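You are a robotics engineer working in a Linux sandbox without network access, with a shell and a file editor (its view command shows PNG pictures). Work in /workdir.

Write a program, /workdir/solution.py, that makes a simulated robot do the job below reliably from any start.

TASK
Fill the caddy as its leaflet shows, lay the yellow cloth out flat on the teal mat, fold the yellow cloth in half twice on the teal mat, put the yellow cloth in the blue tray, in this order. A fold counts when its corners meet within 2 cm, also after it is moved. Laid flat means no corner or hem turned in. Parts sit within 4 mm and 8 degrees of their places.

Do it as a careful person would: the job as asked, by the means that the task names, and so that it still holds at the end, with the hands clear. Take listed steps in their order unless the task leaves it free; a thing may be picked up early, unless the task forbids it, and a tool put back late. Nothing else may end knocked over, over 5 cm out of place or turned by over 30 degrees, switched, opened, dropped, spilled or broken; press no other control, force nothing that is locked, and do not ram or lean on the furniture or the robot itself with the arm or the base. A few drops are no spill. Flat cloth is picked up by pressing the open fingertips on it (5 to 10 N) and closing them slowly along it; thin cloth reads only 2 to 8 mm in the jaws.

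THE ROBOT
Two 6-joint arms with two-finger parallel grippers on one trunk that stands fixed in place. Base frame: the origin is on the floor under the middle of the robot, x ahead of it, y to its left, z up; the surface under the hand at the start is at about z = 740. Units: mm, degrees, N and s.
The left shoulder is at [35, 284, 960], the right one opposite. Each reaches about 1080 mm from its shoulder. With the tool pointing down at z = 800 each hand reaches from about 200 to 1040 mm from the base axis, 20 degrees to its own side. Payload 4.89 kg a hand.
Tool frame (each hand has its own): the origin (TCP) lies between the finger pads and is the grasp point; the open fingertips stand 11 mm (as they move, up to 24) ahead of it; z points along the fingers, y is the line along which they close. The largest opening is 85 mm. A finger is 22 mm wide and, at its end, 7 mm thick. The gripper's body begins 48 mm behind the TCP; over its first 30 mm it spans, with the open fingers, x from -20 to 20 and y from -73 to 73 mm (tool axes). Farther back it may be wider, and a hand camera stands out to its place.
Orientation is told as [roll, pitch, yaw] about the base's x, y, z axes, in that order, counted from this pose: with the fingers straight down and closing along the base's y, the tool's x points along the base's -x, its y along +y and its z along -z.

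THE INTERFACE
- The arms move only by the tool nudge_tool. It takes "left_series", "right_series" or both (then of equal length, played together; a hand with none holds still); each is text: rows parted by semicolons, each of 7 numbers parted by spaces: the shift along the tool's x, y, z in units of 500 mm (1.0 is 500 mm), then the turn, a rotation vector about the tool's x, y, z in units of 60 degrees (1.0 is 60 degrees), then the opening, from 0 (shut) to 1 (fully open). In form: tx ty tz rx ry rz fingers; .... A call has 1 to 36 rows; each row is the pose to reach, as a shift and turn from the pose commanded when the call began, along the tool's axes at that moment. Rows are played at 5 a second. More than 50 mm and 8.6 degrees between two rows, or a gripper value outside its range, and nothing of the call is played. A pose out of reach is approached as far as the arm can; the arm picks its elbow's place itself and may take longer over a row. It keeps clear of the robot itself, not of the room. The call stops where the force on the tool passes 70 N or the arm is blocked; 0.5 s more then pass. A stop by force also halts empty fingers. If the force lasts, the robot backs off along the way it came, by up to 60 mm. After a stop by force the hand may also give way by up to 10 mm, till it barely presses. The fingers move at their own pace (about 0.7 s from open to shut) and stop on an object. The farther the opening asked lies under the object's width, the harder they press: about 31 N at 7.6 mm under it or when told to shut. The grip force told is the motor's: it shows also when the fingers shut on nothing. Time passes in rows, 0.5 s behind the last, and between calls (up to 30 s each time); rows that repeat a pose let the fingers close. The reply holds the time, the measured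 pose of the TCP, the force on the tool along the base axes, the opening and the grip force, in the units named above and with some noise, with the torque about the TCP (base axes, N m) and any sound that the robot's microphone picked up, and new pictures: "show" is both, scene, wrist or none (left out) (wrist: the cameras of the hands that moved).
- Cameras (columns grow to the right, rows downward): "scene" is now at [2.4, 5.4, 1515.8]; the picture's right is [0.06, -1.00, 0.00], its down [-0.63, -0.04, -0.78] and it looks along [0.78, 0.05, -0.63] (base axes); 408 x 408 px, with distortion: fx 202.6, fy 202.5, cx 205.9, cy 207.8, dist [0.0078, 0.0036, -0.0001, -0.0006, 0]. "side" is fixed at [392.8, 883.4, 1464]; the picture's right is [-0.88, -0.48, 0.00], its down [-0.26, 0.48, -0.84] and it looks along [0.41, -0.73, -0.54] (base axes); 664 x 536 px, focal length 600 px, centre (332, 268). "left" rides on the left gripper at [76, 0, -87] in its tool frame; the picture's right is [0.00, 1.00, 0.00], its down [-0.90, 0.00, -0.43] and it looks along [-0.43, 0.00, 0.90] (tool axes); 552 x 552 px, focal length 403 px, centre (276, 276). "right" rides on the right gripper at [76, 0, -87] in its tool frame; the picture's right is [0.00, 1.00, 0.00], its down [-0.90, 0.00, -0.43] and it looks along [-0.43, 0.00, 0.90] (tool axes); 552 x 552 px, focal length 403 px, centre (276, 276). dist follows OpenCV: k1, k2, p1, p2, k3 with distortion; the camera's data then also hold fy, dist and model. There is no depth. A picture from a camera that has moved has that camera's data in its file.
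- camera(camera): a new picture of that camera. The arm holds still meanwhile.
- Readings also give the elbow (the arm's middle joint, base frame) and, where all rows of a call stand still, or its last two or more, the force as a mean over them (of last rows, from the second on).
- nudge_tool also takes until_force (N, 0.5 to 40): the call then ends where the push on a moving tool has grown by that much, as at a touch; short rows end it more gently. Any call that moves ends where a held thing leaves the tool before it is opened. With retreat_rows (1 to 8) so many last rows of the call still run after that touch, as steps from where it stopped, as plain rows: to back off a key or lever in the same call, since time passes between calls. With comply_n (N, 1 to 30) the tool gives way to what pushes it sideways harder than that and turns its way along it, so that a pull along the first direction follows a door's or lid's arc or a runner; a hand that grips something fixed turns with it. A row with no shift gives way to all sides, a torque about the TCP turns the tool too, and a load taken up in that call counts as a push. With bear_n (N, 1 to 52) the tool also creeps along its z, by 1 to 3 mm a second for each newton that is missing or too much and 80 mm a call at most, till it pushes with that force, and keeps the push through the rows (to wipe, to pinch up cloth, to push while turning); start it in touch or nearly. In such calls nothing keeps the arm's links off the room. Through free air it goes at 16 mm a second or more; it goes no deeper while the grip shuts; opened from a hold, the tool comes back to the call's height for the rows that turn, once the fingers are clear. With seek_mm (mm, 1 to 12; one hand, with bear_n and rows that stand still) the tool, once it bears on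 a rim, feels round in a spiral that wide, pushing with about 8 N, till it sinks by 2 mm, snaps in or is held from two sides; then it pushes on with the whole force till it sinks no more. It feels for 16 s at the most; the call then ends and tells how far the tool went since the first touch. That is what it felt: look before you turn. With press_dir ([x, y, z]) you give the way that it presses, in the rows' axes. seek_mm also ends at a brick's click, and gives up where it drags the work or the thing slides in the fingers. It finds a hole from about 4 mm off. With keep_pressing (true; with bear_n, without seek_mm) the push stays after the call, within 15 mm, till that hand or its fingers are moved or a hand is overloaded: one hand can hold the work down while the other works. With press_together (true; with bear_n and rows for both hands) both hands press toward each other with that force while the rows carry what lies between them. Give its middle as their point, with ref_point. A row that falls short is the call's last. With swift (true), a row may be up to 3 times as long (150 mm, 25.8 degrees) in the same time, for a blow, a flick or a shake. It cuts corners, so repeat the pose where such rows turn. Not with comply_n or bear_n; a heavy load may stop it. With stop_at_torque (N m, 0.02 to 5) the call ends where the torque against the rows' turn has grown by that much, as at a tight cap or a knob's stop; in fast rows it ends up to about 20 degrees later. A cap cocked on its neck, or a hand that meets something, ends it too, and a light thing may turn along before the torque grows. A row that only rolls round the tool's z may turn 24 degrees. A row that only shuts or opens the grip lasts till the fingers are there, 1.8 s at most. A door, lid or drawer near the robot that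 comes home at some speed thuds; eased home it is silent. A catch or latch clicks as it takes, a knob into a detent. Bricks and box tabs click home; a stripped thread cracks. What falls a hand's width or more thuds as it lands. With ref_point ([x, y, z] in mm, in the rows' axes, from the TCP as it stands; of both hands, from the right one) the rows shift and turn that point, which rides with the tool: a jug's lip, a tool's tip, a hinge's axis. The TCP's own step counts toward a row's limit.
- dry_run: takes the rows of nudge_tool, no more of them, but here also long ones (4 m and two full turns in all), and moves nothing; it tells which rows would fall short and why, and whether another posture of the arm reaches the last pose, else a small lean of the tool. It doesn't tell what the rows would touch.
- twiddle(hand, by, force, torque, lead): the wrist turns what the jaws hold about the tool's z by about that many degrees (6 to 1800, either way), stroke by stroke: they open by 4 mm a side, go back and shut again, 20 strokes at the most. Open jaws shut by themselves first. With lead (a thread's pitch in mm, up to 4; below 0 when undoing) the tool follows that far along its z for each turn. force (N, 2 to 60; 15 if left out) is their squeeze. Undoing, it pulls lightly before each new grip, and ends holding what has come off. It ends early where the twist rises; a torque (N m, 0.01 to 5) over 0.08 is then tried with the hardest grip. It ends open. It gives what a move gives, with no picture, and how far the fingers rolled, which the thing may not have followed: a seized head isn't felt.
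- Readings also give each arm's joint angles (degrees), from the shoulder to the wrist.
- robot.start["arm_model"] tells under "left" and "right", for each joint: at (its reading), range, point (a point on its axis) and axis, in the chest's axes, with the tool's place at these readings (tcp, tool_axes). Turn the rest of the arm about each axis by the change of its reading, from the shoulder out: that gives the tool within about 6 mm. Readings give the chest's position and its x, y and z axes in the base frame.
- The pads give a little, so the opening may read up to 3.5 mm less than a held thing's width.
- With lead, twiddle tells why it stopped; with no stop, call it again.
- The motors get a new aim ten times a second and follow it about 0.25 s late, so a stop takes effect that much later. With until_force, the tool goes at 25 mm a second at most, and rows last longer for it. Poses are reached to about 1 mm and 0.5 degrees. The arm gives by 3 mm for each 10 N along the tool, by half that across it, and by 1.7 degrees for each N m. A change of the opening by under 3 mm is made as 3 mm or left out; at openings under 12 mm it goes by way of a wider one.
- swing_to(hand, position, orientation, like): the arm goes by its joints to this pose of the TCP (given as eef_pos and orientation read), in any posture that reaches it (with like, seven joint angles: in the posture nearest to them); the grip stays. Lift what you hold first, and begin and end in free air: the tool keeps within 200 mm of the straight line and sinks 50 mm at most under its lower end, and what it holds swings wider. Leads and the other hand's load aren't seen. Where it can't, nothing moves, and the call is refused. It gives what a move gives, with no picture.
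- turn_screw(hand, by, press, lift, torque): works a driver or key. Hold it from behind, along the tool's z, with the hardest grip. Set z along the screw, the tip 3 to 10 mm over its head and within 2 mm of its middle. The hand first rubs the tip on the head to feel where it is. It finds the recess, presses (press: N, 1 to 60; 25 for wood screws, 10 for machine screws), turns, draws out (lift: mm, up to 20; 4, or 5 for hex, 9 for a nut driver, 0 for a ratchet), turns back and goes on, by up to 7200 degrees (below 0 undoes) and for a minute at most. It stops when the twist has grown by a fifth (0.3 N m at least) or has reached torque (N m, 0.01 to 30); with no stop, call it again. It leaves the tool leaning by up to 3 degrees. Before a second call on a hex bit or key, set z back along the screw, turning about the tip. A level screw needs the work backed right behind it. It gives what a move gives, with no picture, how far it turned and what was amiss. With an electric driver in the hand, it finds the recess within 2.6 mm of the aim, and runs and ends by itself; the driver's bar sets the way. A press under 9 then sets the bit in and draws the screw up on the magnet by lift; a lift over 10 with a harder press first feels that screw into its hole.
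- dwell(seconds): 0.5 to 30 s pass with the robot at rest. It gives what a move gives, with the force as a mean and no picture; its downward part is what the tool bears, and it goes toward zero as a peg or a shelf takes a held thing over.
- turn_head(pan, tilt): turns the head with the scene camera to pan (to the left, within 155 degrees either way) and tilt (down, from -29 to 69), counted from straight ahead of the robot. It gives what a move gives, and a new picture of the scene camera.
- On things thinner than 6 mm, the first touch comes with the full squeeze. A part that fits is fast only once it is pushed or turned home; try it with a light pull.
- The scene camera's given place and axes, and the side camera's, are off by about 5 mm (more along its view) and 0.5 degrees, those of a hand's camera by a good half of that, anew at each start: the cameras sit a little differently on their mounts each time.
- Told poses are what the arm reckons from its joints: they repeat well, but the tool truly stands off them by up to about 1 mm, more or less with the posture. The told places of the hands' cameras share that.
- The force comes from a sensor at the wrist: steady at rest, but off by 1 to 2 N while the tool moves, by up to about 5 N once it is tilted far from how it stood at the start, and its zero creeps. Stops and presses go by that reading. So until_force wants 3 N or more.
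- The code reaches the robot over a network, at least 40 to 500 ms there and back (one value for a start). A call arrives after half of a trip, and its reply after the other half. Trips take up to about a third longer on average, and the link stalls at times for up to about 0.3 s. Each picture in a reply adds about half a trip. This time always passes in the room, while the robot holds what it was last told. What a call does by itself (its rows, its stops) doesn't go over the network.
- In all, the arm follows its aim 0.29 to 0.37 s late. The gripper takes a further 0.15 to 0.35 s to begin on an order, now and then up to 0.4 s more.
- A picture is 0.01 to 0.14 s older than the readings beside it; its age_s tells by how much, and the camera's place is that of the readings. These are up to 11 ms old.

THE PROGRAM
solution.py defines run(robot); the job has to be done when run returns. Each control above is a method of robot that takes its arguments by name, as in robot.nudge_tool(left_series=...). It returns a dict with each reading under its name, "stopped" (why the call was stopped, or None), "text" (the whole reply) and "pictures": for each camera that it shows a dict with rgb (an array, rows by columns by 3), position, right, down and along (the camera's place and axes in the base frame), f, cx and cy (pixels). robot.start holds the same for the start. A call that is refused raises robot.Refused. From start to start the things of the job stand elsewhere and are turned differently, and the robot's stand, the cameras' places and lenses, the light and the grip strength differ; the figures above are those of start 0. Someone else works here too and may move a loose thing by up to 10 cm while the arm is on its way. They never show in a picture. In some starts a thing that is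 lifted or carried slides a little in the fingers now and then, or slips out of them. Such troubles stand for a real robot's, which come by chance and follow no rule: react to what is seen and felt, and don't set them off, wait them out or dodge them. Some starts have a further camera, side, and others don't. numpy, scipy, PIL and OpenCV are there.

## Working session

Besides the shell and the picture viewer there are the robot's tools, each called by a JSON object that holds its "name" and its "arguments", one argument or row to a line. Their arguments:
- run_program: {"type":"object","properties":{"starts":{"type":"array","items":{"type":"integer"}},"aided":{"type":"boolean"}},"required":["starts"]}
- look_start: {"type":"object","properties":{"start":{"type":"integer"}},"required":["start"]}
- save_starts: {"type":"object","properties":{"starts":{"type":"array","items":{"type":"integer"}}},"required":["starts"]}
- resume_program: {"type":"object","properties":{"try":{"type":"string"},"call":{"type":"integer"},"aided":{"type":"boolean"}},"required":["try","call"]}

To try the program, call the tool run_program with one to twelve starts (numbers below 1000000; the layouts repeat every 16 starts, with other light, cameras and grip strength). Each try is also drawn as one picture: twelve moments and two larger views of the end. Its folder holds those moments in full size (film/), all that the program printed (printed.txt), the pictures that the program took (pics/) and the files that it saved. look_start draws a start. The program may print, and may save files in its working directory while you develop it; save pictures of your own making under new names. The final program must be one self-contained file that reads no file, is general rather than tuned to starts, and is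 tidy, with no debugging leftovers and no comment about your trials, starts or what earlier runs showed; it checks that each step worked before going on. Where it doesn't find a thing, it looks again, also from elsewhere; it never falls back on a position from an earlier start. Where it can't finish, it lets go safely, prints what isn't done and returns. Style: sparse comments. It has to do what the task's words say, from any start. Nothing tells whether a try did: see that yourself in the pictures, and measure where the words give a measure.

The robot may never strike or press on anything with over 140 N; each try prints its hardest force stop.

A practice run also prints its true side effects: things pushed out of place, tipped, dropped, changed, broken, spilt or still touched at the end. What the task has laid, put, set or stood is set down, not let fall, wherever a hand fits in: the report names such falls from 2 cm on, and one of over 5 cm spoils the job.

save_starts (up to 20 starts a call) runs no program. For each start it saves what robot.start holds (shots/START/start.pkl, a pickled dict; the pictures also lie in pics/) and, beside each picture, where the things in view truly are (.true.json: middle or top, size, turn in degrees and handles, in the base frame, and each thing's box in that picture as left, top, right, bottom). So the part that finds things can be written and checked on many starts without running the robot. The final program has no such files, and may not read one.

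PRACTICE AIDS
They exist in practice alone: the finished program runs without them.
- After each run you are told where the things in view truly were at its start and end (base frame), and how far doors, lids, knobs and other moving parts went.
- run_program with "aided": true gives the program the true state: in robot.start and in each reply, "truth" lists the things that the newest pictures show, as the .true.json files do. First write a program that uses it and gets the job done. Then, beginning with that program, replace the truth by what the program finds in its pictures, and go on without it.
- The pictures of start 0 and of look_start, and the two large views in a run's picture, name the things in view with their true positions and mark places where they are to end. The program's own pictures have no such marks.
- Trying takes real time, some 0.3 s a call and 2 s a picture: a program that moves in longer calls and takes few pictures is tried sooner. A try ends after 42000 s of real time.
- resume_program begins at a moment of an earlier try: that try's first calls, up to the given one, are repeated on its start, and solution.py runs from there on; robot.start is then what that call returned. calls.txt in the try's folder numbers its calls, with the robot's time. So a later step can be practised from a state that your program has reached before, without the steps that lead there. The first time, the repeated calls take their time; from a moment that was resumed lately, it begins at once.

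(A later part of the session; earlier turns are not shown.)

View /workdir/out/m.png

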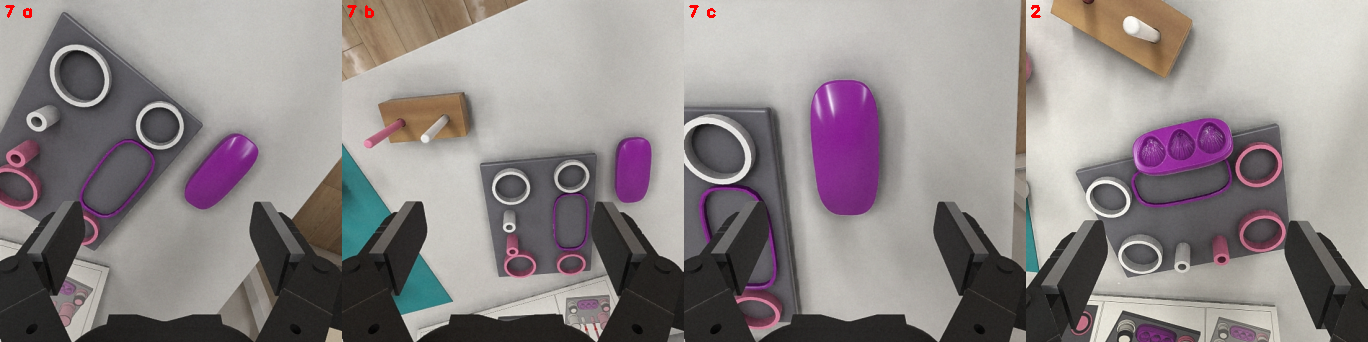

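```bash
cd /workdir && wc -l src/*.py && cat src/e_caddy.py
```

```text
   134 src/a_base.py
   348 src/b_view.py
   131 src/c_rig.py
   211 src/d_bench.py
   516 src/e_caddy.py
   110 src/f_outline.py
   205 src/g_fingers.py
   430 src/h_cloth.py
    19 src/i_run.py
  2104 total

# ---------------------------------------------------------------- filling the caddy

class Part:
    """A part of the set: how it looks, how it is held and where it belongs in the caddy."""

    # width in the jaws, squeeze, height of the hold, how far ahead of the TCP the hold lies, height, radius
    SIZES = {"mould": (46.0, 5.0, 11.5, 17.0, 16.0, 25.0), "pot": (41.5, 5.0, 32.0, 7.0, 41.0, 21.0),
             "cup": (55.0, 16.0, 52.0, 7.0, 62.0, 28.0), "rod": (9.0, 7.0, 92.0, 10.0, 110.0, 5.0)}

    def __init__(self, kind, colour):
        self.kind, self.colour, self.name = kind, colour, f"{colour} {kind}"
        self.width, self.squeeze, self.hold, self.ahead, self.height, self.radius = self.SIZES[kind]
        self.opening, self.lift = self.width + 19, 58 if kind == "rod" else 26
        self.likeness = {"white cup": 0.55, "pink cup": 0.72}.get(self.name, 0.7)
        self.where, self.seated, self.fallen = None, False, False
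        if kind == "mould":
            self.shape, self.seat, self.rim = MOULD, at(MOULD_SEAT, CADDY_FLOOR), 6.0
            self.columns = np.array([(x, 0, self.height, self.radius) for x in (-28, 0, 28)])
            self.foot = oblong(102, 47, 0, 24)
        else:
            x, y, _, _, top = RINGS[kind]
            self.shape = None if kind == "rod" else {"pot": pot_shape, "cup": cup_shape}[kind](colour)
            self.seat, self.rim = np.array([SIDES[colour] * x, y, CADDY_FLOOR]), min(top - CADDY_FLOOR, 30)
            self.columns = np.array([(0, 0, self.height, self.radius)])
            self.foot = circle(self.radius, 0, 14)

    def way_round(self, view, where):
        return by_wells(view, where)[1] if self.kind == "mould" else where

    def grasp(self, where, yaw, lean):
        axes = axes_of(pose_of((0, 0, 0), yaw, lean))
        hold = self.hold + (11 * abs(np.sin(np.radians(lean))) if self.kind == "mould" else 0)
        return pose_of(where[:3] + hold * UP - self.ahead * axes[:, 2], yaw, lean)

    def top_grasp(self, where, lean):
        """For the part on its side: the grasp from its top end, where its foot and axis are, and the upright lean."""
        length, foot, top = ROUND[self.kind]
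        yaw, tilt = where[3] + 180 * (lean > 0), np.degrees(np.arccos((top - foot) / length))
        lying = np.r_[placed([-length / 2, 0, foot], where), yaw, tilt * left_of(toward(where[3]))]
        grasp = backed(pose_of(placed(self.hold * UP, lying), yaw, lean), self.ahead)
        lowest = grasp[2] + (gripper_blocks(self.width)[0] @ axes_of(grasp)[2]).min()
        return shifted(grasp, max(0.0, where[2] + 0.5 - lowest) * UP), lying, lean - np.sign(lean) * tilt

    def waist_grasp(self, where, way, lean, rise):
        """For the part on its side: a grasp across its middle, with a lean that is counted from square to the part."""
        axes = tilt_of(where) @ axes_of(pose_of((0, 0, 0), where[3] + way, lean))
        return backed(pose_with(placed((np.mean(ROUND[self.kind][1:]) + rise) * UP, where), axes), self.ahead)


class Hold:
    """How a part sits in a hand."""

    def __init__(self, rig, hand, part, where):
        self.rig, self.hand, self.part = rig, hand, part
        self.take(where)
        self.foot[1] = 0.0
        self.lean = self.pose_for(where, 0.0)[4]

    def take(self, where):
        pose = self.rig.pose(self.hand)
        self.foot = (where[:3] - pose[:3]) @ axes_of(pose)
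        self.axes = axes_of(pose).T @ tilt_of(where) @ spin(where[3])

    def where(self):
        pose = self.rig.pose(self.hand)
        axes = axes_of(pose) @ self.axes
        tilt = np.degrees(np.cross(UP, axes[:, 2]))
        return np.r_[pose[:3] + axes_of(pose) @ self.foot, heading(axes[:, 0]), tilt[:2]]

    def pose_for(self, goal, yaw):
        """The tool pose that stands the part upright at the goal."""
        axes = spin(goal[3] if self.part.kind == "mould" else yaw) @ self.axes.T
        return pose_with(goal[:3] - axes @ self.foot, axes)

    def load(self):
        """Points of the part in tool axes, with room for it to slide down."""
        return np.vstack([self.part.foot + z * UP for z in (-10, min(self.part.height, 30))]) @ self.axes.T + self.foot

    def lost(self):
        return self.rig.reply[self.hand + "_gripper_force"] < 0.8

    def measure(self, view, touched=False):
        """Finds where the part has slid to in the fingers. After a touch it has stood on the rim or in the seat."""
        part, expected, yaw = self.part, self.where(), self.rig.pose(self.hand)[3]
        shape = held_shape(part.kind, self.rig.gap(self.hand))
        ahead, aside = (np.r_[toward(yaw + a), 0, 0, 0, 0] for a in (0, 90))
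        swing = np.roll(aside, 4) - np.radians(part.hold) * ahead
        sway = np.roll(ahead, 4) + np.radians(part.hold) * aside
        twist = [YAW] * (part.kind == "mould")
        enough = 0.6 if twist else 0.85
        where = shape.fit([view], expected, [X, Y] + twist, (7, 4, 2))
        best = (shape.support(view, where)[0] * (norm(where[:2] - expected[:2]) < 2), where)
        free = [(0.1 if touched else 8) * Z, (5 if twist else 1) * ahead, 0.7 * aside,
                (2 if touched else 0.7) * swing, 2 * sway]
        starts = itertools.product((0, part.rim) if touched else (0, 6, 12, 18), (0, 4, -4, 9, -9), (0, 4, -4))
        for drop, a, b in sorted(starts, key=lambda s: min(s[0], 18) / 3 + abs(s[1]) + abs(s[2])):
            if best[0] < enough:
                where = shape.fit([view], expected - drop * Z + a * swing + b * sway, free + twist, (12, 7, 4, 2), firm=2.0)
                best = max(best, (shape.support(view, where)[0] - 0.01 * (abs(a) + abs(b)), where), key=lambda pair: pair[0])
        note("hold", round(best[0], 2), np.r_[own_axes(best[1], expected), (best[1] - expected)[2:]])
        if best[0] > enough - 0.15:
            self.take(best[1])


class Filler:
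    """Puts the parts into the caddy in the leaflet's order."""

    LEANS = (0, 9, -9, 17, -17, 25, -25, 33, -33)

    def __init__(self, bench):
        self.bench, self.rig = bench, bench.rig

    def run(self, views):
        bench = self.bench
        bench.park("right")
        for part in bench.parts:
            if part.kind != "rod":
                part.where = self.spot(part, views, bench.mat[:2], 300)
        self.find_block()
        for part in bench.parts:
            if part.where is None:
                self.find(part)
        for part in bench.parts:
            for _ in range(12):
                fallen = next((p for p in bench.parts if p.fallen), None)
                if fallen is not None:
                    self.stand_up(fallen)
                elif not part.seated:
                    self.bring(part)
            if not part.seated:
                raise Trouble(f"the {part.name} is not in its place")

    def seat_of(self, part):
        caddy = self.bench.caddy
        where = placed(part.seat, caddy)
        return stand(where, where[2], caddy[3])

    # -- seeing the parts

    def open_ground(self, part, ground):
        """Which of these points a loose part can be at."""
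        free = (np.abs(own_axes(ground, self.bench.caddy)) > (120, 90)).any(-1)
        free |= np.linalg.norm(ground - part.where[:2], axis=-1) < 20 if part.where is not None else False
        return free & (np.abs(own_axes(ground, self.bench.mat)[..., 0]) < MAT_SIDE / 2 + 45)

    def spot(self, part, views, xy, span):
        """Where the pictures show this loose part, or None."""
        bench, allowed = self.bench, functools.partial(self.open_ground, part)
        for view in views:
            where = bench.spot(part.shape, view, xy, span, part.likeness, 0.55, allowed, bench.ground(xy))
            if where is not None:
                where = stand(where, bench.ground(where), where[3])
                return part.way_round(view, part.shape.fit([view], where, reaches=(5, 3, 2)))
        return None

    def spot_fallen(self, part, views, xy, rise=0.0):
        """Where the pictures show this part on its side, or None. On the caddy, this far up, it may lie aslant."""
        bench, shape, best = self.bench, Lying(part.kind, part.colour), (0.0, None)

        def allowed(ground):
            taken = [np.linalg.norm(ground - c[:2], axis=-1) < c[3] + part.radius / 2
                     for c in bench.columns(part) if c[2] > bench.table + rise + 5]
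            near = (np.abs(own_axes(ground, bench.caddy)) < (135, 105)).all(-1)
            return (near if rise else self.open_ground(part, ground)) & ~np.any(taken, 0)

        for found, score in shape.candidates(views, at(xy, bench.table + rise), 220, allowed):
            free = shape.free + [Z, np.r_[0, 0, 0, 0, left_of(toward(found[3]))]] * bool(rise)
            for way, along in itertools.product((0, 180) if part.kind == "cup" else (0,), (0, 7, -7)) if score > 0.5 else ():
                where = stand(found[:2] + along * toward(found[3]), found[2] if rise else bench.ground(found), found[3] + way)
                where = shape.fit(views, where, free, (12, 7, 4, 2))
                support, seen = np.min([shape.support(view, where) for view in views], 0)
                if support > (0.62 if rise else 0.75) and seen > 0.7:
                    best = max(best, (support * seen + score / 2, where), key=lambda pair: pair[0])
        note("fallen", best)
        return best[1]

    def spot_on_caddy(self, part):
        """Where a part has come down on the caddy, perhaps aslant on a ring or on its side, or None."""
        bench, shape = self.bench, part.shape
        bench.park("right")
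        views = [bench.look("left", part.where[:2], 270, roll) for roll in (0, -100)]
        best = (0.6, None)
        for rise in (CADDY_FLOOR, 18, 24):
            for where, score in shape.candidates(views, at(part.where, bench.table + rise), 110, count=2):
                if score > part.likeness:
                    where = shape.fit(views, where, shape.free + [Z, TILT_X, TILT_Y], (12, 7, 4, 2), firm=0.3)
                    best = max(best, (min(shape.support(view, where)[0] for view in views), where), key=lambda pair: pair[0])
        note("astray", best)
        part.fallen = best[1] is None and part.kind in ROUND
        if part.fallen:
            return self.spot_fallen(part, views, part.where[:2], 18.0)
        return part.way_round(views[0], best[1]) if best[1] is not None and best[1][2] > bench.table + CADDY_FLOOR / 2 else None

    def spot_rods(self, view, xy, span):
        """Finds the block and which rod stands in which of its holes."""
        bench = self.bench
        block = bench.spot(BLOCK, view, xy, span, 0.7)
        if block is None:
            return None
        bench.block = block
        holes = [stand(placed([x, 0, 0], block), bench.table + 5) for x in (-28, 28)]
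        waiting = [part for part in bench.parts if part.kind == "rod" and not part.seated]
        for part in waiting:
            shares = [view.shows("pink" if part.colour == "pink" else "pale", placed(np.outer(range(33, 52, 2), UP), hole))
                      for hole in holes]
            k = int(np.argmax([share for share, _ in shares]))
            part.where = holes[k] if shares[k][0] > 0.6 else None
        return block

    def find_block(self):
        bench = self.bench
        first = bench.on_mat(-150, 310)[:2] if bench.block is None else bench.block[:2]
        bench.search("rod block", lambda view, xy: self.spot_rods(view, xy, 200), first)

    def find(self, part):
        """Looks for a loose part, which may have fallen over."""
        bench, last, where = self.bench, part.where, None
        if part.kind == "rod" and not part.fallen:
            self.find_block()
            where = part.where
        elif part.kind != "rod" and last is not None and (np.abs(own_axes(last, bench.caddy)) < (170, 140)).all():
            where = self.spot_on_caddy(part)

        def finder(view, xy):
            standing = None if part.kind == "rod" else self.spot(part, [view], xy, 220)
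            part.fallen = standing is None and part.kind in ROUND
            return self.spot_fallen(part, [view], xy) if part.fallen else standing

        first = next(place[:2] for place in (last, bench.block if part.kind == "rod" else bench.mat) if place is not None)
        part.where = bench.search(part.name, finder, first) if where is None else where
        note("found", part.name, part.fallen, part.where[:4])

    def refresh(self, view, xy):
        """Takes note of loose parts that this picture shows somewhere else."""
        for part in self.bench.parts:
            if part.kind == "rod" or part.seated or part.fallen or part.where is None or norm(part.where[:2] - xy) > 220:
                continue
            where = part.shape.fit([view], part.where, reaches=(7, 4, 2))
            stays, seen = part.shape.support(view, where)
            raised = part.where[2] > self.bench.ground(part.where) + 3
            if stays > (0.55 if raised else 0.85) and seen > 0.45:
                part.where = part.way_round(view, where)
            elif not raised:
                where = self.spot(part, [view], part.where[:2], 115)
                if where is not None and (norm(where[:2] - part.where[:2]) < 12
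                                          or part.shape.support(view, where)[0] > max(0.7, stays + 0.1)):
                    part.where = where

    # -- planning

    def holds(self, hand, part, where, lean, rise, gap):
        """The yaws from which this hand can hold the part there, with a cost for each."""
        arm, found = self.rig.arms[hand], {}
        for yaw in (0, 180) if part.kind == "mould" else range(0, 360, 10):
            pose = part.grasp(where, where[3] + yaw, lean)
            if arm.reaches(pose, shifted(pose, rise * UP), backed(pose, 60)):
                room = self.bench.clearance([pose, backed(pose, 25)], gap, part).min()
                if room > 3:
                    spare, roll = arm.solve(pose)
                    found[yaw] = abs(roll) / 60 + max(0, 16 - room) / 3 + max(0, 25 - spare) / 10
                    if part.kind == "rod" and where is not part.where:
                        # From this side the rod's foot is seen against the bare plate.
                        found[yaw] += max(0, abs(wrap(yaw - 270)) - 30) / 15
        return found

    def plan(self, hand, part, goals):
        """How this hand can take the part to one of the goals: the goal, the lean and both yaws."""
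        best = (np.inf, None)
        for lean in self.LEANS:
            picks = self.holds(hand, part, part.where, lean, part.lift + 14, part.opening) if abs(lean) / 8 < best[0] else {}
            for goal in goals if picks else ():
                puts = self.holds(hand, part, goal, lean, part.rim + 24, part.width + 12)
                for a, b in itertools.product(picks, puts):
                    cost = picks[a] + puts[b] + abs(lean) / 8
                    if cost < best[0] and (a == b or part.kind != "mould"):
                        best = (cost, (goal, lean, part.where[3] + a, goal[3] + b))
        return best[1]

    def can_take(self, hand, part, grasp):
        path = [grasp, backed(grasp, 30), backed(grasp, 60), shifted(grasp, part.hold * UP)]
        return self.rig.arms[hand].reaches(*path) and self.bench.clearance(path, part.opening, part).min() > 3

    def plan_upright(self, part, goals):
        """How a fallen part can be stood at one of the goals: the hand, the grasp, how it lies, the goal and the yaw."""
        ends = [0]
        if part.kind == "rod":
            # Its ends look alike; most likely its top fell away from the block.
            ends = sorted((0, 180), key=lambda end: toward(part.where[3] + end) @ (self.bench.block - part.where)[:2])
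        # Half of the turn on either side of upright keeps the wrist well off the table.
        for end, lean, hand in itertools.product(ends, (-45, -40, -50, 45, 40, 50), HANDS):
            grasp, lying, upright = part.top_grasp(part.where + end * YAW, lean)
            for goal in goals if self.can_take(hand, part, grasp) else ():
                puts = self.holds(hand, part, goal, upright, part.rim + 24, part.width + 12)
                if puts:
                    return hand, grasp, lying, goal, goal[3] + min(puts, key=puts.get)
        return None

    def plan_lying(self, part):
        """The same for laying it on a free spot with its top toward the robot."""
        goals = [spot + yaw * YAW for spot in self.halfway(part) for yaw in (180, 135, 225) if part.kind != "rod"]
        for rise, lean, way, hand in itertools.product((0, 4, 8), self.LEANS, (0, 180), HANDS):
            grasp = part.waist_grasp(part.where, way, lean, rise)
            for goal in goals if abs(grasp[4]) < 40 and self.can_take(hand, part, grasp) else ():
                if self.can_take(hand, part, part.waist_grasp(goal, way, lean, rise)):
                    return hand, grasp, part.where + way * YAW, goal, goal[3] + way
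        raise Trouble(f"the {part.name} has fallen where it cannot be taken")

    def halfway(self, part):
        """Free spots on the mat, nearest to the left arm first, to set a part down at."""
        bench = self.bench
        columns = bench.columns(part)
        spots = [bench.on_mat(x, y, MAT_HEIGHT) for x in range(-130, 131, 20) for y in range(-130, 131, 20)]
        room = [min(45, (np.linalg.norm(columns[:, :2] - s[:2], axis=1) - columns[:, 3]).min() - part.foot[:, 0].max())
                for s in spots]
        base = self.rig.arms["left"].base[:2]
        order = sorted(range(len(spots)), key=lambda k: max(norm(spots[k][:2] - base), 820) - 4 * room[k])
        return [stand(spots[k], spots[k][2], yaw) for k in order[:6] for yaw in ((0, 90) if part.kind == "mould" else (0,))]

    # -- handling

    def bring(self, part):
        """One try at taking the part to its seat or nearer to it, or else at moving a part that crowds it."""
        bench = self.bench
        crowd = [p for p in bench.parts if p is not part and p.kind != "rod" and not p.seated
                 and norm(p.where[:2] - part.where[:2]) < 130]
        crowd.sort(key=lambda p: norm(p.where[:2] - part.where[:2]))
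        tries = [(part, hand, True) for hand in HANDS]
        tries += [(p, hand, False) for p in [part] * (part.kind != "rod") + crowd for hand in HANDS[::-1]]
        for moved, hand, to_seat in tries:
            plan = self.plan(hand, moved, [self.seat_of(part)] if to_seat else self.halfway(moved))
            if plan:
                break
        else:
            raise Trouble(f"the {part.name} is out of reach")
        goal, lean, pick_yaw, put_yaw = plan
        note("bring", moved.name, hand, to_seat, lean, round(pick_yaw), round(put_yaw), moved.where[:4].round(1))
        bench.park(other(hand))
        hold = self.pick(hand, moved, pick_yaw, lean)
        if hold is not None:
            self.put(hold, goal, put_yaw, to_seat)

    def stand_up(self, part):
        """One try at standing a fallen part on the mat, or a rod in its seat, once it has stopped rolling."""
        bench, was, to_seat = self.bench, part.where, part.kind == "rod"
        self.find(part)
        if part.fallen and norm(part.where[:2] - was[:2]) < 4:
            level = part.where[2] < bench.table + 5 and norm(part.where[4:]) < 5
            upright = level and self.plan_upright(part, [self.seat_of(part)] if to_seat else self.halfway(part))
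            hand, grasp, lying, goal, yaw = upright or self.plan_lying(part)
            note("bring up", part.name, bool(upright), hand, grasp, goal[:4], yaw)
            bench.park(other(hand))
            bench.travel(hand, backed(grasp, 60), part.opening)
            hold = self.seize(hand, part, grasp, lying, part.hold)
            if hold is not None:
                part.fallen = not upright
                self.put(hold, goal, yaw, to_seat)

    def pick(self, hand, part, yaw, lean):
        """Takes the part up; returns the hold, or None if it has to be planned anew."""
        bench, rig = self.bench, self.rig
        was = part.where
        bench.travel(hand, backed(part.grasp(was, yaw, lean), 60), WIDE, settle=2)
        view = rig.view(hand)
        if part.kind == "rod":
            seen = self.spot_rods(view, bench.block[:2], 115) is not None and part.where is not None
        else:
            self.refresh(view, was[:2])
            seen = part.where is not was
        if not seen:
            part.where = was
            self.find(part)
            return None
        if part.kind == "mould":
            yaw += wrap(part.where[3] - was[3])
        grasp = part.grasp(part.where, yaw, lean)
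        note("seen", (part.where - was)[:4].round(1))
        if norm(part.where[:2] - was[:2]) > 12 or abs(wrap(yaw - rig.pose(hand)[3])) > 15 or \
                bench.clearance([grasp], part.opening, part)[0] < 1:
            return None
        where = part.where if part.kind == "mould" else stand(part.where, part.where[2], yaw)
        return self.seize(hand, part, grasp, where, part.lift)

    def seize(self, hand, part, grasp, where, lift):
        """Closes on the part and lifts it; returns the hold, or None if the fingers met something on the way."""
        rig = self.rig
        rig.go(hand, backed(grasp, 45), gap=part.opening, settle=2)
        if rig.go(hand, grasp, step=5, settle=1, until_force=6):
            note("stopped", rig.reply["stopped"])
            rig.go(hand, backed(grasp, 60))
            return None
        for _ in range(3):
            if not rig.grip({hand: part.width - part.squeeze}, rows=3):
                break
        note("gripped", rig.gap(hand), rig.reply[hand + "_gripper_force"], rig.reply["stopped"])
        hold = self.bench.holds[hand] = Hold(rig, hand, part, where)
        rig.go(hand, shifted(rig.pose(hand), lift * UP), step=10)
        note("lifted", rig.gap(hand), rig.reply[hand + "_gripper_force"], rig.reply["stopped"])
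        return hold

    def let_go(self):
        """Sets a held part down on whatever is under it."""
        rig = self.rig
        while self.bench.holds:
            hand, hold = self.bench.holds.popitem()
            rig.go(hand, shifted(rig.pose(hand), (self.bench.table - hold.where()[2]) * UP), step=5, until_force=4)
            rig.grip({hand: hold.part.opening}, rows=1)
            rig.go(hand, backed(rig.pose(hand), 70), step=15)

    def carry(self, hold, goal):
        """Takes the hand to the goal; tells whether the part is still in it."""
        for _ in range(4):
            if hold.lost() or not self.bench.travel(hold.hand, goal, step=24, settle=2):
                break
            note("stopped", self.rig.reply["stopped"])
        return not hold.lost()

    def put(self, hold, goal, yaw, to_seat):
        """Carries the held part to the goal and sets it down there, or on the mat if it will not go in."""
        bench, rig, hand, part = self.bench, self.rig, hold.hand, hold.part
        touches, sought = 0, False
        for attempt in range(10):
            if to_seat and attempt >= (9 if part.kind == "rod" else 5):
                goal, yaw, to_seat = self.replan(hold)
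            rim = part.rim if to_seat else 0.0
            aside = at(toward(yaw) * 12 * (part.kind == "rod"), rim + 24)
            if not self.carry(hold, shifted(hold.pose_for(goal, yaw), aside)):
                break
            view = rig.view(hand)
            note("carried", rig.gap(hand), rig.reply[hand + "_gripper_force"])
            if hold.lean > -35 and not part.fallen:
                hold.measure(view, touches > 0)
            if to_seat and not self.caddy_in(view, part, yaw) and not sought:
                note("CADDY MOVED")
                sought = True
                bench.find_caddy([hand])
                self.move_caddy(bench.caddy)
                goal, yaw, to_seat = self.replan(hold, self.seat_of(part))
                continue
            goal = self.seat_of(part) if to_seat else goal
            down = hold.pose_for(goal, yaw)
            left = self.lower(hold, down, rim)
            if hold.lost() or not to_seat or left < (rim - 10 if touches and part.kind == "rod" else min(6, rim / 2 + 1)):
                break
            hold.take(hold.where() - (left - rim) * Z)
            touches += 1
        del bench.holds[hand]
        if hold.lost() and not (to_seat and norm(hold.where()[:2] - goal[:2]) < 3):
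            note("LOST", hold.where())
            part.where = stand(hold.where(), bench.ground(hold.where()))
            self.find(part)
            return
        rig.grip({hand: part.width + 12}, rows=1)
        rig.go(hand, backed(rig.pose(hand), 30), backed(rig.pose(hand), 65), step=15, settle=2)
        part.where = goal
        if to_seat:
            self.confirm(rig.view(hand), part)

    def replan(self, hold, seat=None):
        """Where the part can be set down as it is held: the goal, the yaw, and whether that is its seat."""
        part = hold.part
        for goal in [seat] * (seat is not None) + (self.halfway(part) if part.kind != "rod" else []):
            yaws = self.holds(hold.hand, part, goal, hold.lean, part.rim + 24, part.width + 12)
            yaws = {goal[3] + yaw: cost for yaw, cost in yaws.items()
                    if abs(wrap(hold.pose_for(goal, goal[3] + yaw)[3] - goal[3] - yaw)) < 90}
            if yaws:
                return goal, min(yaws, key=yaws.get), goal is seat
        raise Trouble(f"there is no place to set the {part.name} down")

    def lower(self, hold, down, rim):
        """Lowers the part till it bears; returns how far it stopped short."""
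        rig, hand = self.rig, hold.hand
        rod = hold.part.kind == "rod"
        rig.go(hand, shifted(down, (rim + 14) * UP), shifted(down, (rim + 6) * UP), step=10, settle=2)
        rig.go(hand, shifted(down, -14 * UP), step=3, until_force=7 if rod else 3)
        note("down", (rig.pose(hand) - down)[:3].round(1), rig.force(hand))
        if rod and rig.pose(hand)[2] - down[2] > rim - 5 and not hold.lost():
            rig.grip({hand: rig.gaps[hand]}, bear_n=7, seek_mm=3, press_dir=list(-UP @ axes_of(down)))
            note("seek", (rig.pose(hand) - down)[:3].round(1), rig.reply["stopped"])
        return rig.pose(hand)[2] - down[2]

    def confirm(self, view, part):
        """Checks that the part sits in its seat; if not, finds where it is."""
        self.move_caddy(CADDY.fit([view], self.bench.caddy, reaches=(4, 2), firm=1.0))
        seat = self.seat_of(part)
        if part.kind == "rod":
            share = view.shows("pink" if part.colour == "pink" else "pale", placed(np.outer(range(45, 100, 3), UP), seat))[0]
            part.seated, where = share > 0.8, seat
            note("confirm", round(share, 2))
        else:
            if part.kind == "mould":
                match, where = by_wells(view, seat)
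                seen = match > 0.3
            else:
                where = part.shape.fit([view], seat, reaches=(12, 7, 4, 2))
                seen = part.shape.support(view, where)[0] > 0.5
            part.seated = seen and norm(where[:2] - seat[:2]) < 3.2 and abs(wrap(where[3] - seat[3])) < 6
            note("confirm", seen, (where - seat)[:4])
        part.where = seat if part.seated else where

    def caddy_in(self, view, part, yaw):
        """Measures the caddy anew; tells whether the picture shows the part's seat where it should be."""
        caddy = CADDY.fit([view], self.bench.caddy, reaches=(9, 5, 3, 2))
        seat = placed(part.seat, caddy)
        shape, where = (CADDY, caddy) if part.kind == "mould" else (ring_shape(part.kind), stand(seat, seat[2], yaw))
        note("caddy", (caddy - self.bench.caddy)[:4].round(2), np.round(shape.support(view, where), 2))
        if shape.support(view, where)[0] < 0.55:
            return False
        self.move_caddy(caddy)
        return True

    def move_caddy(self, caddy):
        self.bench.caddy = caddy
        for part in self.bench.parts:
            if part.seated:
                part.where = self.seat_of(part)
```

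```bash
cd /workdir && cat src/a_base.py src/c_rig.py
```

```text
"""Fills the pouring caddy, then spreads the yellow cloth, folds it twice and lays it in the tray."""
import contextlib
import copy
import functools
import itertools

import cv2
import numpy as np
from scipy import ndimage
from scipy.optimize import least_squares
from scipy.spatial.transform import Rotation

UP = np.array([0.0, 0.0, 1.0])
TOOL_DOWN = np.diag([-1.0, 1.0, -1.0])
HANDS = ("left", "right")


class Trouble(Exception):
    """A step that cannot be finished."""


class Setback(Exception):
    """A step on the cloth that went wrong and can be begun again."""


# ---------------------------------------------------------------- geometry

def norm(v):
    return float(np.linalg.norm(v))


def unit(v):
    return np.asarray(v, float) / max(norm(v), 1e-9)


def wrap(angle, period=360.0):
    return (angle + period / 2) % period - period / 2


def heading(v):
    return float(np.degrees(np.arctan2(v[1], v[0])))


def toward(angle):
    return np.array([np.cos(np.radians(angle)), np.sin(np.radians(angle))])


def left_of(v):
    return np.array([-v[1], v[0]])


def at(xy, z):
    return np.array([xy[0], xy[1], z], float)


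def turn(axis, angle):
    return Rotation.from_rotvec(unit(axis) * np.radians(angle)).as_matrix()


def spin(angle):
    c, s = toward(angle)
    return np.array([[c, -s, 0.0], [s, c, 0.0], [0.0, 0.0, 1.0]])


def pose_of(position, yaw=0.0, lean=0.0, bank=0.0):
    """A tool pose. A positive lean points the fingers along yaw, away from the hand's camera."""
    return np.array([*position, yaw, lean, bank], float)


def axes_of(pose):
    return Rotation.from_euler("xyz", [pose[5], -pose[4], pose[3]], degrees=True).as_matrix() @ TOOL_DOWN


def pose_with(position, axes):
    bank, pitch, yaw = Rotation.from_matrix(axes @ TOOL_DOWN).as_euler("xyz", degrees=True)
    return pose_of(position, yaw, -pitch, bank)


def shifted(pose, shift):
    return np.r_[pose[:3] + np.asarray(shift, float), pose[3:]]


def backed(pose, by):
    return shifted(pose, -by * axes_of(pose)[:, 2])


def at_height(pose, z):
    return np.r_[pose[:2], z, pose[3:]]


def stand(xy, z, yaw=0.0):
    """Where a thing is: the middle of its foot, its yaw, and its tilt about the base's x and y."""
    return np.array([xy[0], xy[1], z, yaw, 0.0, 0.0], float)


def tilt_of(where):
    return Rotation.from_rotvec([where[4], where[5], 0.0], degrees=True).as_matrix()


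def placed(points, where):
    return np.asarray(points, float) @ (tilt_of(where) @ spin(where[3])).T + where[:3]


def own_axes(points, where):
    return (np.asarray(points, float)[..., :2] - where[:2]) @ spin(where[3])[:2, :2]


def circle(radius, z, n=36, centre=(0.0, 0.0)):
    a = np.arange(n) * 2 * np.pi / n
    return np.c_[centre[0] + radius * np.cos(a), centre[1] + radius * np.sin(a), np.full(n, float(z))]


def oblong(length, width, z, n=48, power=4.0, centre=(0.0, 0.0)):
    a = (np.arange(n) + 0.5) * 2 * np.pi / n
    c, s = np.cos(a) * length ** 0.7, np.sin(a) * width ** 0.7
    k = (np.abs(2 * c / length) ** power + np.abs(2 * s / width) ** power) ** (-1 / power)
    return np.c_[centre[0] + c * k, centre[1] + s * k, np.full(n, float(z))]


def rectangle(length, width, z, n=1, margin=0.0):
    corners = np.array([[1, 1], [-1, 1], [-1, -1], [1, -1], [1, 1]]) * [length / 2, width / 2]
    shares = np.linspace(margin, 1 - margin, n, endpoint=margin > 0)[:, None]
    xy = np.vstack([a + shares * (b - a) for a, b in zip(corners, corners[1:])])
    return np.c_[xy, np.full(len(xy), float(z))]


def disc(inner, outer, z):
    return np.vstack([circle(r, z, int(2 * r) + 4) for r in np.linspace(inner, outer, int((outer - inner) / 3) + 2)])


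def sheet_of(length, width, z, n=14):
    x, y = np.meshgrid(np.linspace(-0.5, 0.5, n) * length, np.linspace(-0.5, 0.5, n) * width)
    return np.c_[x.ravel(), y.ravel(), np.full(n * n, float(z))]


# ---------------------------------------------------------------- arms

SHORT = "the arm falls short"


class Arm:
    """Closed-form reach of one arm, from the model that the robot gives."""

    def __init__(self, start, hand):
        model = start["arm_model"][hand]
        p = np.array(model["point"], float)
        across = np.array(model["axis"][1], float)
        self.base = p[0] + start["chest position"]
        self.length = sum(norm(v - across * (v @ across)) for v in (p[3] - p[1], p[4] - p[3]))
        self.offset = float((p[5] - p[0]) @ across)
        self.wrist = abs(float((p[6] - p[5]) @ model["axis"][5]))
        self.tool = abs(float((model["tcp"] - p[5]) @ model["axis"][6]))

    def bearing(self, position):
        w = np.asarray(position[:2]) - self.base[:2]
        return heading(w) - np.degrees(np.arcsin(np.clip(self.offset / max(norm(w), 1.0), -1, 1)))

    def solve(self, pose):
        """The arm's spare length, and the wrist's roll, at this pose."""
        axes = axes_of(pose)
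        centre = pose[:3] - self.tool * axes[:, 2]
        out = at(toward(self.bearing(centre)), 0.0)
        across = np.cross(UP, out)
        link = unit(np.cross(axes[:, 2], across))
        joint = centre - self.base - self.wrist * link
        roll = np.degrees(np.arctan2(np.cross(link, axes[:, 0]) @ axes[:, 2], -link @ axes[:, 0]))
        return self.length - np.hypot(joint @ out, joint[2]), roll

    def reaches(self, *poses, spare=6.0):
        return all(left >= spare and abs(roll) <= 166 for left, roll in map(self.solve, poses))

    def drawn_in(self, pose, by):
        return shifted(pose, at(-by * unit(pose[:2] - self.base[:2]), 0))

    def within(self, pose, spare):
        """The pose, drawn toward the shoulder till the arm has this much length to spare."""
        while self.solve(pose)[0] < spare and norm(pose[:2] - self.base[:2]) > 400:
            pose = self.drawn_in(pose, max(1.0, spare - self.solve(pose)[0]))
        return pose

    def unwound(self, pose):
        """The same pose, its yaw counted so that going straight to it stays in the wrist's range."""
        bearing = self.bearing(pose[:3] - self.tool * axes_of(pose)[:, 2])
        roll = self.solve(pose)[1]
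        return np.r_[pose[:3], bearing + roll + wrap(pose[3] - bearing - roll), pose[4:]]


class Rig:
    """Moves the hands through poses given in the base frame."""

    def __init__(self, robot):
        self.robot = robot
        self.reply = robot.start
        self.arms = {hand: Arm(robot.start, hand) for hand in HANDS}
        self.gaps = {hand: min(WIDE, self.gap(hand)) for hand in HANDS}
        self.mounts = {}
        self.gains = {name: white_gains(picture) for name, picture in robot.start["pictures"].items()}

    def pose(self, hand):
        roll, pitch, yaw = self.reply[hand + "_orientation"]
        return self.arms[hand].unwound(pose_of(self.reply[hand + "_eef_pos"], yaw, -pitch, roll))

    def gap(self, hand):
        return float(self.reply[hand + "_finger_gap"])

    def force(self, hand):
        return np.array(self.reply[hand + "_wrist_force"], float)

    def play(self, rows, **options):
        """Plays rows of (pose, gap) for one hand or both; returns why the robot stopped, if it did."""
        total, done = len(next(iter(rows.values()))), 0
        while done < total:
            origin = {hand: self.pose(hand) for hand in rows}
            count = min(36, total - done)
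            while count > 1 and any(norm(r[done + count - 1][0][3:] - origin[h][3:]) > 165 for h, r in rows.items()):
                count -= 1
            series = {}
            for hand, own in rows.items():
                axes = axes_of(origin[hand])
                lines = []
                for pose, gap in own[done:done + count]:
                    shift = axes.T @ (pose[:3] - origin[hand][:3]) / 500
                    rotation = Rotation.from_matrix(axes.T @ axes_of(pose)).as_rotvec(degrees=True) / 60
                    lines.append(" ".join(f"{v:.5f}" for v in (*shift, *rotation, np.clip(gap / WIDE, 0, 1))))
                    self.gaps[hand] = gap
                series[hand + "_series"] = ";".join(lines)
            try:
                self.reply = self.robot.nudge_tool(**series, **options)
            except self.robot.Refused as refusal:
                return str(refusal)
            done += count
            if self.reply["stopped"]:
                return self.reply["stopped"]
            if "bear_n" not in options and any(norm(self.pose(h)[:3] - r[done - 1][0][:3]) > 14 for h, r in rows.items()):
                return SHORT
        return None

    def move(self, paths, step=36.0, gaps=None, settle=1, **options):
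        """Moves through the poses of each hand's path, leg by leg, the hands keeping time."""
        here = {hand: self.pose(hand) for hand in paths}
        rows = {hand: [] for hand in paths}
        gaps = {**self.gaps, **(gaps or {})}
        for leg in zip(*paths.values()):
            goal = {hand: self.arms[hand].unwound(pose) for hand, pose in zip(paths, leg)}
            n = int(max(max(norm(goal[h][:3] - here[h][:3]) / step,
                            np.abs(goal[h][3:] - here[h][3:]).sum() / 7.5) for h in paths)) + 1
            for hand in paths:
                between = [self.arms[hand].within(p, 4) for p in np.linspace(here[hand], goal[hand], n + 1)[1:-1]]
                rows[hand] += [(p, gaps[hand]) for p in between + [goal[hand]]]
            here = goal
        return self.play({hand: r + r[-1:] * settle for hand, r in rows.items()}, **options)

    def go(self, hand, *poses, gap=None, **options):
        return self.move({hand: poses}, gaps=None if gap is None else {hand: gap}, **options)

    def grip(self, gaps, rows=3, **options):
        """Takes the fingers evenly to these openings while the hands stand still."""
        return self.play({hand: [(self.pose(hand), g) for g in np.r_[np.linspace(self.gaps[hand], gap, rows + 1)[1:], gap]]
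                          for hand, gap in gaps.items()}, **options)

    def view(self, camera, picture=None):
        picture = picture or self.robot.camera(camera=camera)["pictures"][camera]
        gains = self.gains[camera] if camera in self.gains else white_gains(picture)
        return View(picture, gains, self.mounts.get(camera), self.gap(camera) if camera in HANDS else None)
```

```bash
cd /workdir && cat src/d_bench.py && cat dev/t_mould2.py
```

```text
# ---------------------------------------------------------------- the work bench

@functools.lru_cache(maxsize=None)
def hand_balls(gap):
    """Balls (x, y, z, radius) in tool axes that cover the hand and its camera."""
    points = np.vstack([(a + b) / 2 for block in gripper_blocks(gap)[:4]
                        for a, b in itertools.combinations_with_replacement(block, 2)])
    points = np.unique(np.rint(points), axis=0)
    return np.vstack([np.c_[points, np.zeros(len(points))], [0, 0, -95, 45], [0, 0, -160, 48],
                      [*(CAMERA + [5, 0, -15]), 32], [45, 0, -115, 22], [-50, 0, -125, 30]])


def eye_pose(target, distance, yaw, lean, above=6.0):
    """The tool pose whose camera sees the target at this distance, some degrees above the picture's middle."""
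    axes = axes_of(pose_of((0, 0, 0), yaw, lean))
    along = axes @ turn([0, 1, 0], above - CAMERA_TILT) @ UP
    return pose_of(target - distance * along - axes @ CAMERA, yaw, lean)


class Bench:
    """What is known of the table, and how to get about over it."""

    def __init__(self, robot):
        self.rig = Rig(robot)
        self.table = 740.0
        self.mat = self.caddy = self.block = self.tray = self.edge = None
        self.parts = [Part("mould", "purple")] + [Part(kind, colour) for kind in RINGS for colour in ("white", "pink")]
        self.holds = {}

    def on_mat(self, x, y, z=0.0):
        return placed([x, y, z], self.mat)

    def ground(self, xy):
        if self.caddy is not None and (np.abs(own_axes(xy, self.caddy)) < (115, 85)).all():
            return self.table + CADDY_FLOOR
        return self.table + MAT_HEIGHT * (np.abs(own_axes(xy, self.mat)).max() < MAT_SIDE / 2 + 12)

    def columns(self, skip=None):
        """What stands in the way, as upright cylinders (x, y, top, radius)."""
        found = [np.c_[placed(part.columns[:, :3], part.where), part.columns[:, 3]]
                 for part in self.parts if part.where is not None and part is not skip]
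        if self.caddy is not None:
            rings = np.array([(side * x, y, z, r) for x, y, _, r, z in RINGS.values() for side in (-1, 1)])
            found.append(np.c_[placed(rings[:, :3], self.caddy), rings[:, 3]])
            found.append(np.c_[placed(sheet_of(170, 110, CADDY_FLOOR + 4, 4), self.caddy), np.full(16, 38)])
        if self.block is not None:
            found.append(np.c_[placed([(x, 0, 35) for x in (-28, 0, 28)], self.block), np.full(3, 32)])
        if self.tray is not None:
            found.append(np.c_[placed(rectangle(212, 212, TRAY_RIM, 14), self.tray), np.full(56, 8)])
        return np.vstack(found + [[0, 0, 0, 0]])

    def clearance(self, poses, gap, skip=None, load=None):
        """The least room, at each pose, between the hand with its load and what stands on the table."""
        balls = hand_balls(round(gap))
        if load is not None:
            balls = np.vstack([balls, np.c_[load, np.zeros(len(load))]])
        columns, room = self.columns(skip), []
        for pose in poses:
            points = balls[:, :3] @ axes_of(pose).T + pose[:3]
            near = columns[(np.linalg.norm(columns[:, :2] - pose[:2], axis=1) < 260) | (columns[:, 3] == 0)]
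            beside = np.linalg.norm(points[:, None, :2] - near[:, :2], axis=2) - near[:, 3]
            free = np.maximum(beside, points[:, None, 2] - near[:, 2]).min(1)
            if self.mat is not None:
                # The leaflet leans back behind the mat.
                ahead, aside = (own_axes(points, self.mat) - (MAT_SIDE / 2 + 45, -110)).T
                free = np.minimum(free, np.maximum(0.9 * (0.45 * (points[:, 2] - self.table) - ahead), -aside))
            free = np.minimum(free, np.where(balls[:, 3] > 0, points[:, 2] - self.table, np.inf))
            room.append((free - balls[:, 3]).min())
        return np.array(room)

    def route(self, hand, goal, gap, skip=None, load=None):
        """The lowest of a few simple ways to the goal that stays in reach and clear of things."""
        arm = self.rig.arms[hand]
        start, goal = self.rig.pose(hand), arm.unwound(goal)
        need = min(14.0, self.clearance([start, goal], gap, skip, load).min() - 2)
        spare = min(4.0, arm.solve(start)[0] - 1)
        across = at(unit(spin(90)[:2, :2] @ (goal - start)[:2]), 0)
        lowest = min(start[2], goal[2])
        heights = [0.0, *np.arange(lowest + 20, max(lowest + 200, self.table + 300), 20)]
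        detours = ((0, 0), (60, 0), (0, 70), (0, -70), (130, 0), (220, 0))
        for room, z, (inward, aside) in itertools.product((need, need - 10), heights, detours):
            ends = [at_height(p, max(p[2], z)) for p in (start, goal)]
            ends = [p if arm.reaches(p, spare=spare) else arm.within(p, 8) for p in ends]
            vias = [shifted(arm.drawn_in(ends[0] + share * (ends[1] - ends[0]), inward), aside * across)
                    for share in (0.25, 0.75) if inward or aside]
            path = [start, ends[0], *vias, ends[1], goal]
            path = [b for a, b in zip(path, path[1:]) if norm(b - a) > 1e-6] or [goal]
            steps = [p for a, b in zip([start] + path, path) for p in np.linspace(a, b, int(norm(b - a) / 12) + 2)]
            if arm.reaches(*steps, spare=spare) and all(self.clearance([p], gap, skip, load)[0] >= room for p in steps):
                return path
        raise Trouble(f"no free way for the {hand} hand")

    def travel(self, hand, goal, gap=None, **options):
        """Takes a hand to the goal. One that holds a part keeps its grip."""
        hold = self.holds.get(hand)
        gap = self.rig.gaps[hand] if gap is None or hold else gap
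        path = self.route(hand, goal, max(gap, self.rig.gap(hand)), hold and hold.part, hold and hold.load())
        return self.rig.go(hand, *path, gap=gap, **options)

    def park(self, hand):
        """Takes a hand out of the other's way and out of the pictures."""
        arm = self.rig.arms[hand]
        side = np.sign(arm.base[1])
        y = side * np.clip(side * self.mat[1] + 420, 380, 620)
        goal = pose_of((540, y, self.table + 280), arm.bearing((540, y)))
        if norm(self.rig.pose(hand)[:3] - goal[:3]) > 30:
            self.travel(hand, goal, WIDE)

    def look(self, hand, xy, distance=330.0, roll=0.0, lean=0.0):
        """A picture of a place on the table, from as nearly this side and distance as the arm allows."""
        arm = self.rig.arms[hand]
        target, yaw = at(xy, self.table + 15), arm.bearing(xy) + roll
        tilts = [lean + more * np.sign(np.cos(np.radians(roll))) for more in (0, 7, 14, 21)]
        poses = [eye_pose(target, distance, yaw, tilt) for tilt in tilts]
        poses = [at_height(pose, max(pose[2], self.table + 150 + 90 * (hand in self.holds))) for pose in poses]
        pose = next((p for p in poses if arm.reaches(p, spare=15)), poses[-1])
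        self.travel(hand, arm.within(pose, 15), WIDE, settle=2)
        return self.rig.view(hand)

    def spot(self, shape, view, xy, span, least, supported=0.55, allowed=None, z=None):
        """Where the picture shows this shape within span of xy, or None."""
        best = (0.0, None)
        for where, score in shape.candidates([view], at(xy, self.table if z is None else z), span, allowed):
            if score >= least:
                where = shape.fit([view], where, reaches=(12, 7, 4, 2))
                support, seen = shape.support(view, where)
                if support > supported and seen > 0.45 and score * support * seen > best[0]:
                    best = (score * support * seen, where)
        return best[1]

    def search(self, name, finder, first, hands=HANDS):
        """Looks here and there over the table till the finder has its thing."""
        places = [(x, y) for y in (0, 220, 420, -220, -420, 620) for x in (-90, 90)]
        places = [self.on_mat(x, y)[:2] for x, y in places]
        for k, xy in enumerate([first, first] + sorted(places, key=lambda p: norm(p - first))):
            hand = max(hands, key=lambda h: 250 * (h == "left") - norm(xy - self.rig.arms[h].base[:2]))
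            self.park(other(hand))
            found = finder(self.look(hand, xy, 340, roll=(0, 70, -40)[min(k, 2)]), xy)
            if found is not None:
                return found
        raise Trouble(f"the {name} is nowhere to be seen")

    def find_mat(self):
        rig = self.rig
        views = [rig.view(name, picture) for name, picture in rig.robot.start["pictures"].items() if name != "side"]
        for pan in (0, 30, -30, None):
            where, score = next(MAT.candidates(views, np.array([800.0, 0.0, self.table]), 600))
            if score > 0.5:
                self.mat = stand(where, self.table, wrap(where[3], 90))
                return
            if pan is not None:
                views = [rig.view("scene", rig.robot.turn_head(pan=pan, tilt=42)["pictures"]["scene"])]
        raise Trouble("the teal mat is nowhere to be seen")

    def find_caddy(self, hands=HANDS):
        first = self.on_mat(50, 380)[:2] if self.caddy is None else self.caddy[:2]
        self.caddy = self.search("caddy", lambda view, xy: self.spot(CADDY, view, xy, 200, 0.5, 0.4), first, hands)

    def find_tray(self):
        first = self.on_mat(-90, -335)[:2] if self.tray is None else self.tray[:2]
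        self.tray = self.search("blue tray", lambda view, xy: self.spot(TRAY, view, xy, 200, 0.6), first, ["right"])

    def find_edge(self, views):
        """How far the table's near edge lies from the mat's middle."""
        steps = -MAT_SIDE / 2 - np.arange(6.0, 200.0)
        grid = np.stack(np.meshgrid(steps, np.arange(-180.0, 180.0, 6.0), [0.0]), -1)[:, :, 0]
        found = []
        for view in views:
            pixels = view.project(placed(grid, self.mat))
            pale, seen = view.sample(view.colour("white"), pixels) > 0.5, view.sample(view.clear, pixels) > 0.9
            for row, shown in zip(pale, seen):
                k = np.argmin(row)
                from_above = own_axes(view.place, self.mat)[0] > steps[k] + 5
                if k > 5 and from_above and shown[:k + 8].all() and not row[k:k + 8].any():
                    found.append(steps[k] + 0.5)
        return float(np.median(found)) if len(found) >= 10 else None

    def survey(self):
        """Finds the fixtures and measures how the hands' cameras sit."""
        rig = self.rig
        self.find_mat()
        for _ in range(3):
            self.find_caddy()
            views = [self.look("left", self.caddy[:2], *how)
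                     for how in ((225, 0, 0), (250, -75, -10), (270, -150, -20), (260, 110, -15))]
            mount, caddy = CADDY.calibrate(views, self.caddy, 1.0)
            if min(CADDY.support(view, caddy)[0] for view in views) > 0.8:
                break
        else:
            raise Trouble("the pictures of the caddy do not agree")
        rig.mounts["left"], self.caddy, self.table = mount, caddy, caddy[2]
        self.park("left")
        self.mat[2] = self.table
        views = [self.look("right", self.on_mat(x, y)[:2], *how)
                 for x, y, *how in ((-20, -20, 400, 0, 0), (-110, -110, 230, -100, -15),
                                    (-20, -40, 380, 150, -20), (-100, -110, 240, 60, -15))]
        self.mat = MAT.fit(views[:1], self.mat, reaches=(30, 14, 7, 3))
        rig.mounts["right"], mat = MAT.calibrate(views, self.mat, 0.1)
        self.mat = stand(mat, self.table, mat[3])
        self.edge = self.find_edge(views)
        if self.edge is None:
            first = self.on_mat(-MAT_SIDE / 2, 0)[:2]
            self.edge = self.search("table's edge", lambda view, _: self.find_edge([view]), first)
        self.find_tray()
        return views


def other(hand):
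    return HANDS[1 - HANDS.index(hand)]

from t_lie import *
import pickle
st=pickle.load(open('/workdir/runs/054_start46/state.pkl','rb'))['start']
for run,w,n in (('055_start5',[918.1,477.3,757.9,97.6,.8,-9.5],44),('055_start12',[927.6,617.9,755.3,113,.6,-4.7],43)):
    f,m,g=setup(run); rig=f.rig=f.bench.rig=Rig.__new__(Rig); rig.arms={h:Arm(st,h) for h in HANDS}
    R={r['n']:r for r in map(json.loads,open(f'/workdir/runs/{run}/truth.jsonl'))}
    p=f.bench.parts[0]; p.where=np.array(w,float); rig.reply=R[n]; hold=Hold(rig,'left',p,p.where); rig.reply=R[n+1]; arm=rig.arms['left']
    goal=shifted(hold.pose_for(f.seat_of(p),0),30*UP); print(run,rig.pose('left'),goal,arm.unwound(goal),arm.solve(goal),arm.solve(rig.pose('left')),f.bench.clearance([rig.pose('left'),goal],47,p,hold.load()))
    try: print(f.bench.route('left',goal,47,p,hold.load()))
    except Exception as e: print(e)
```

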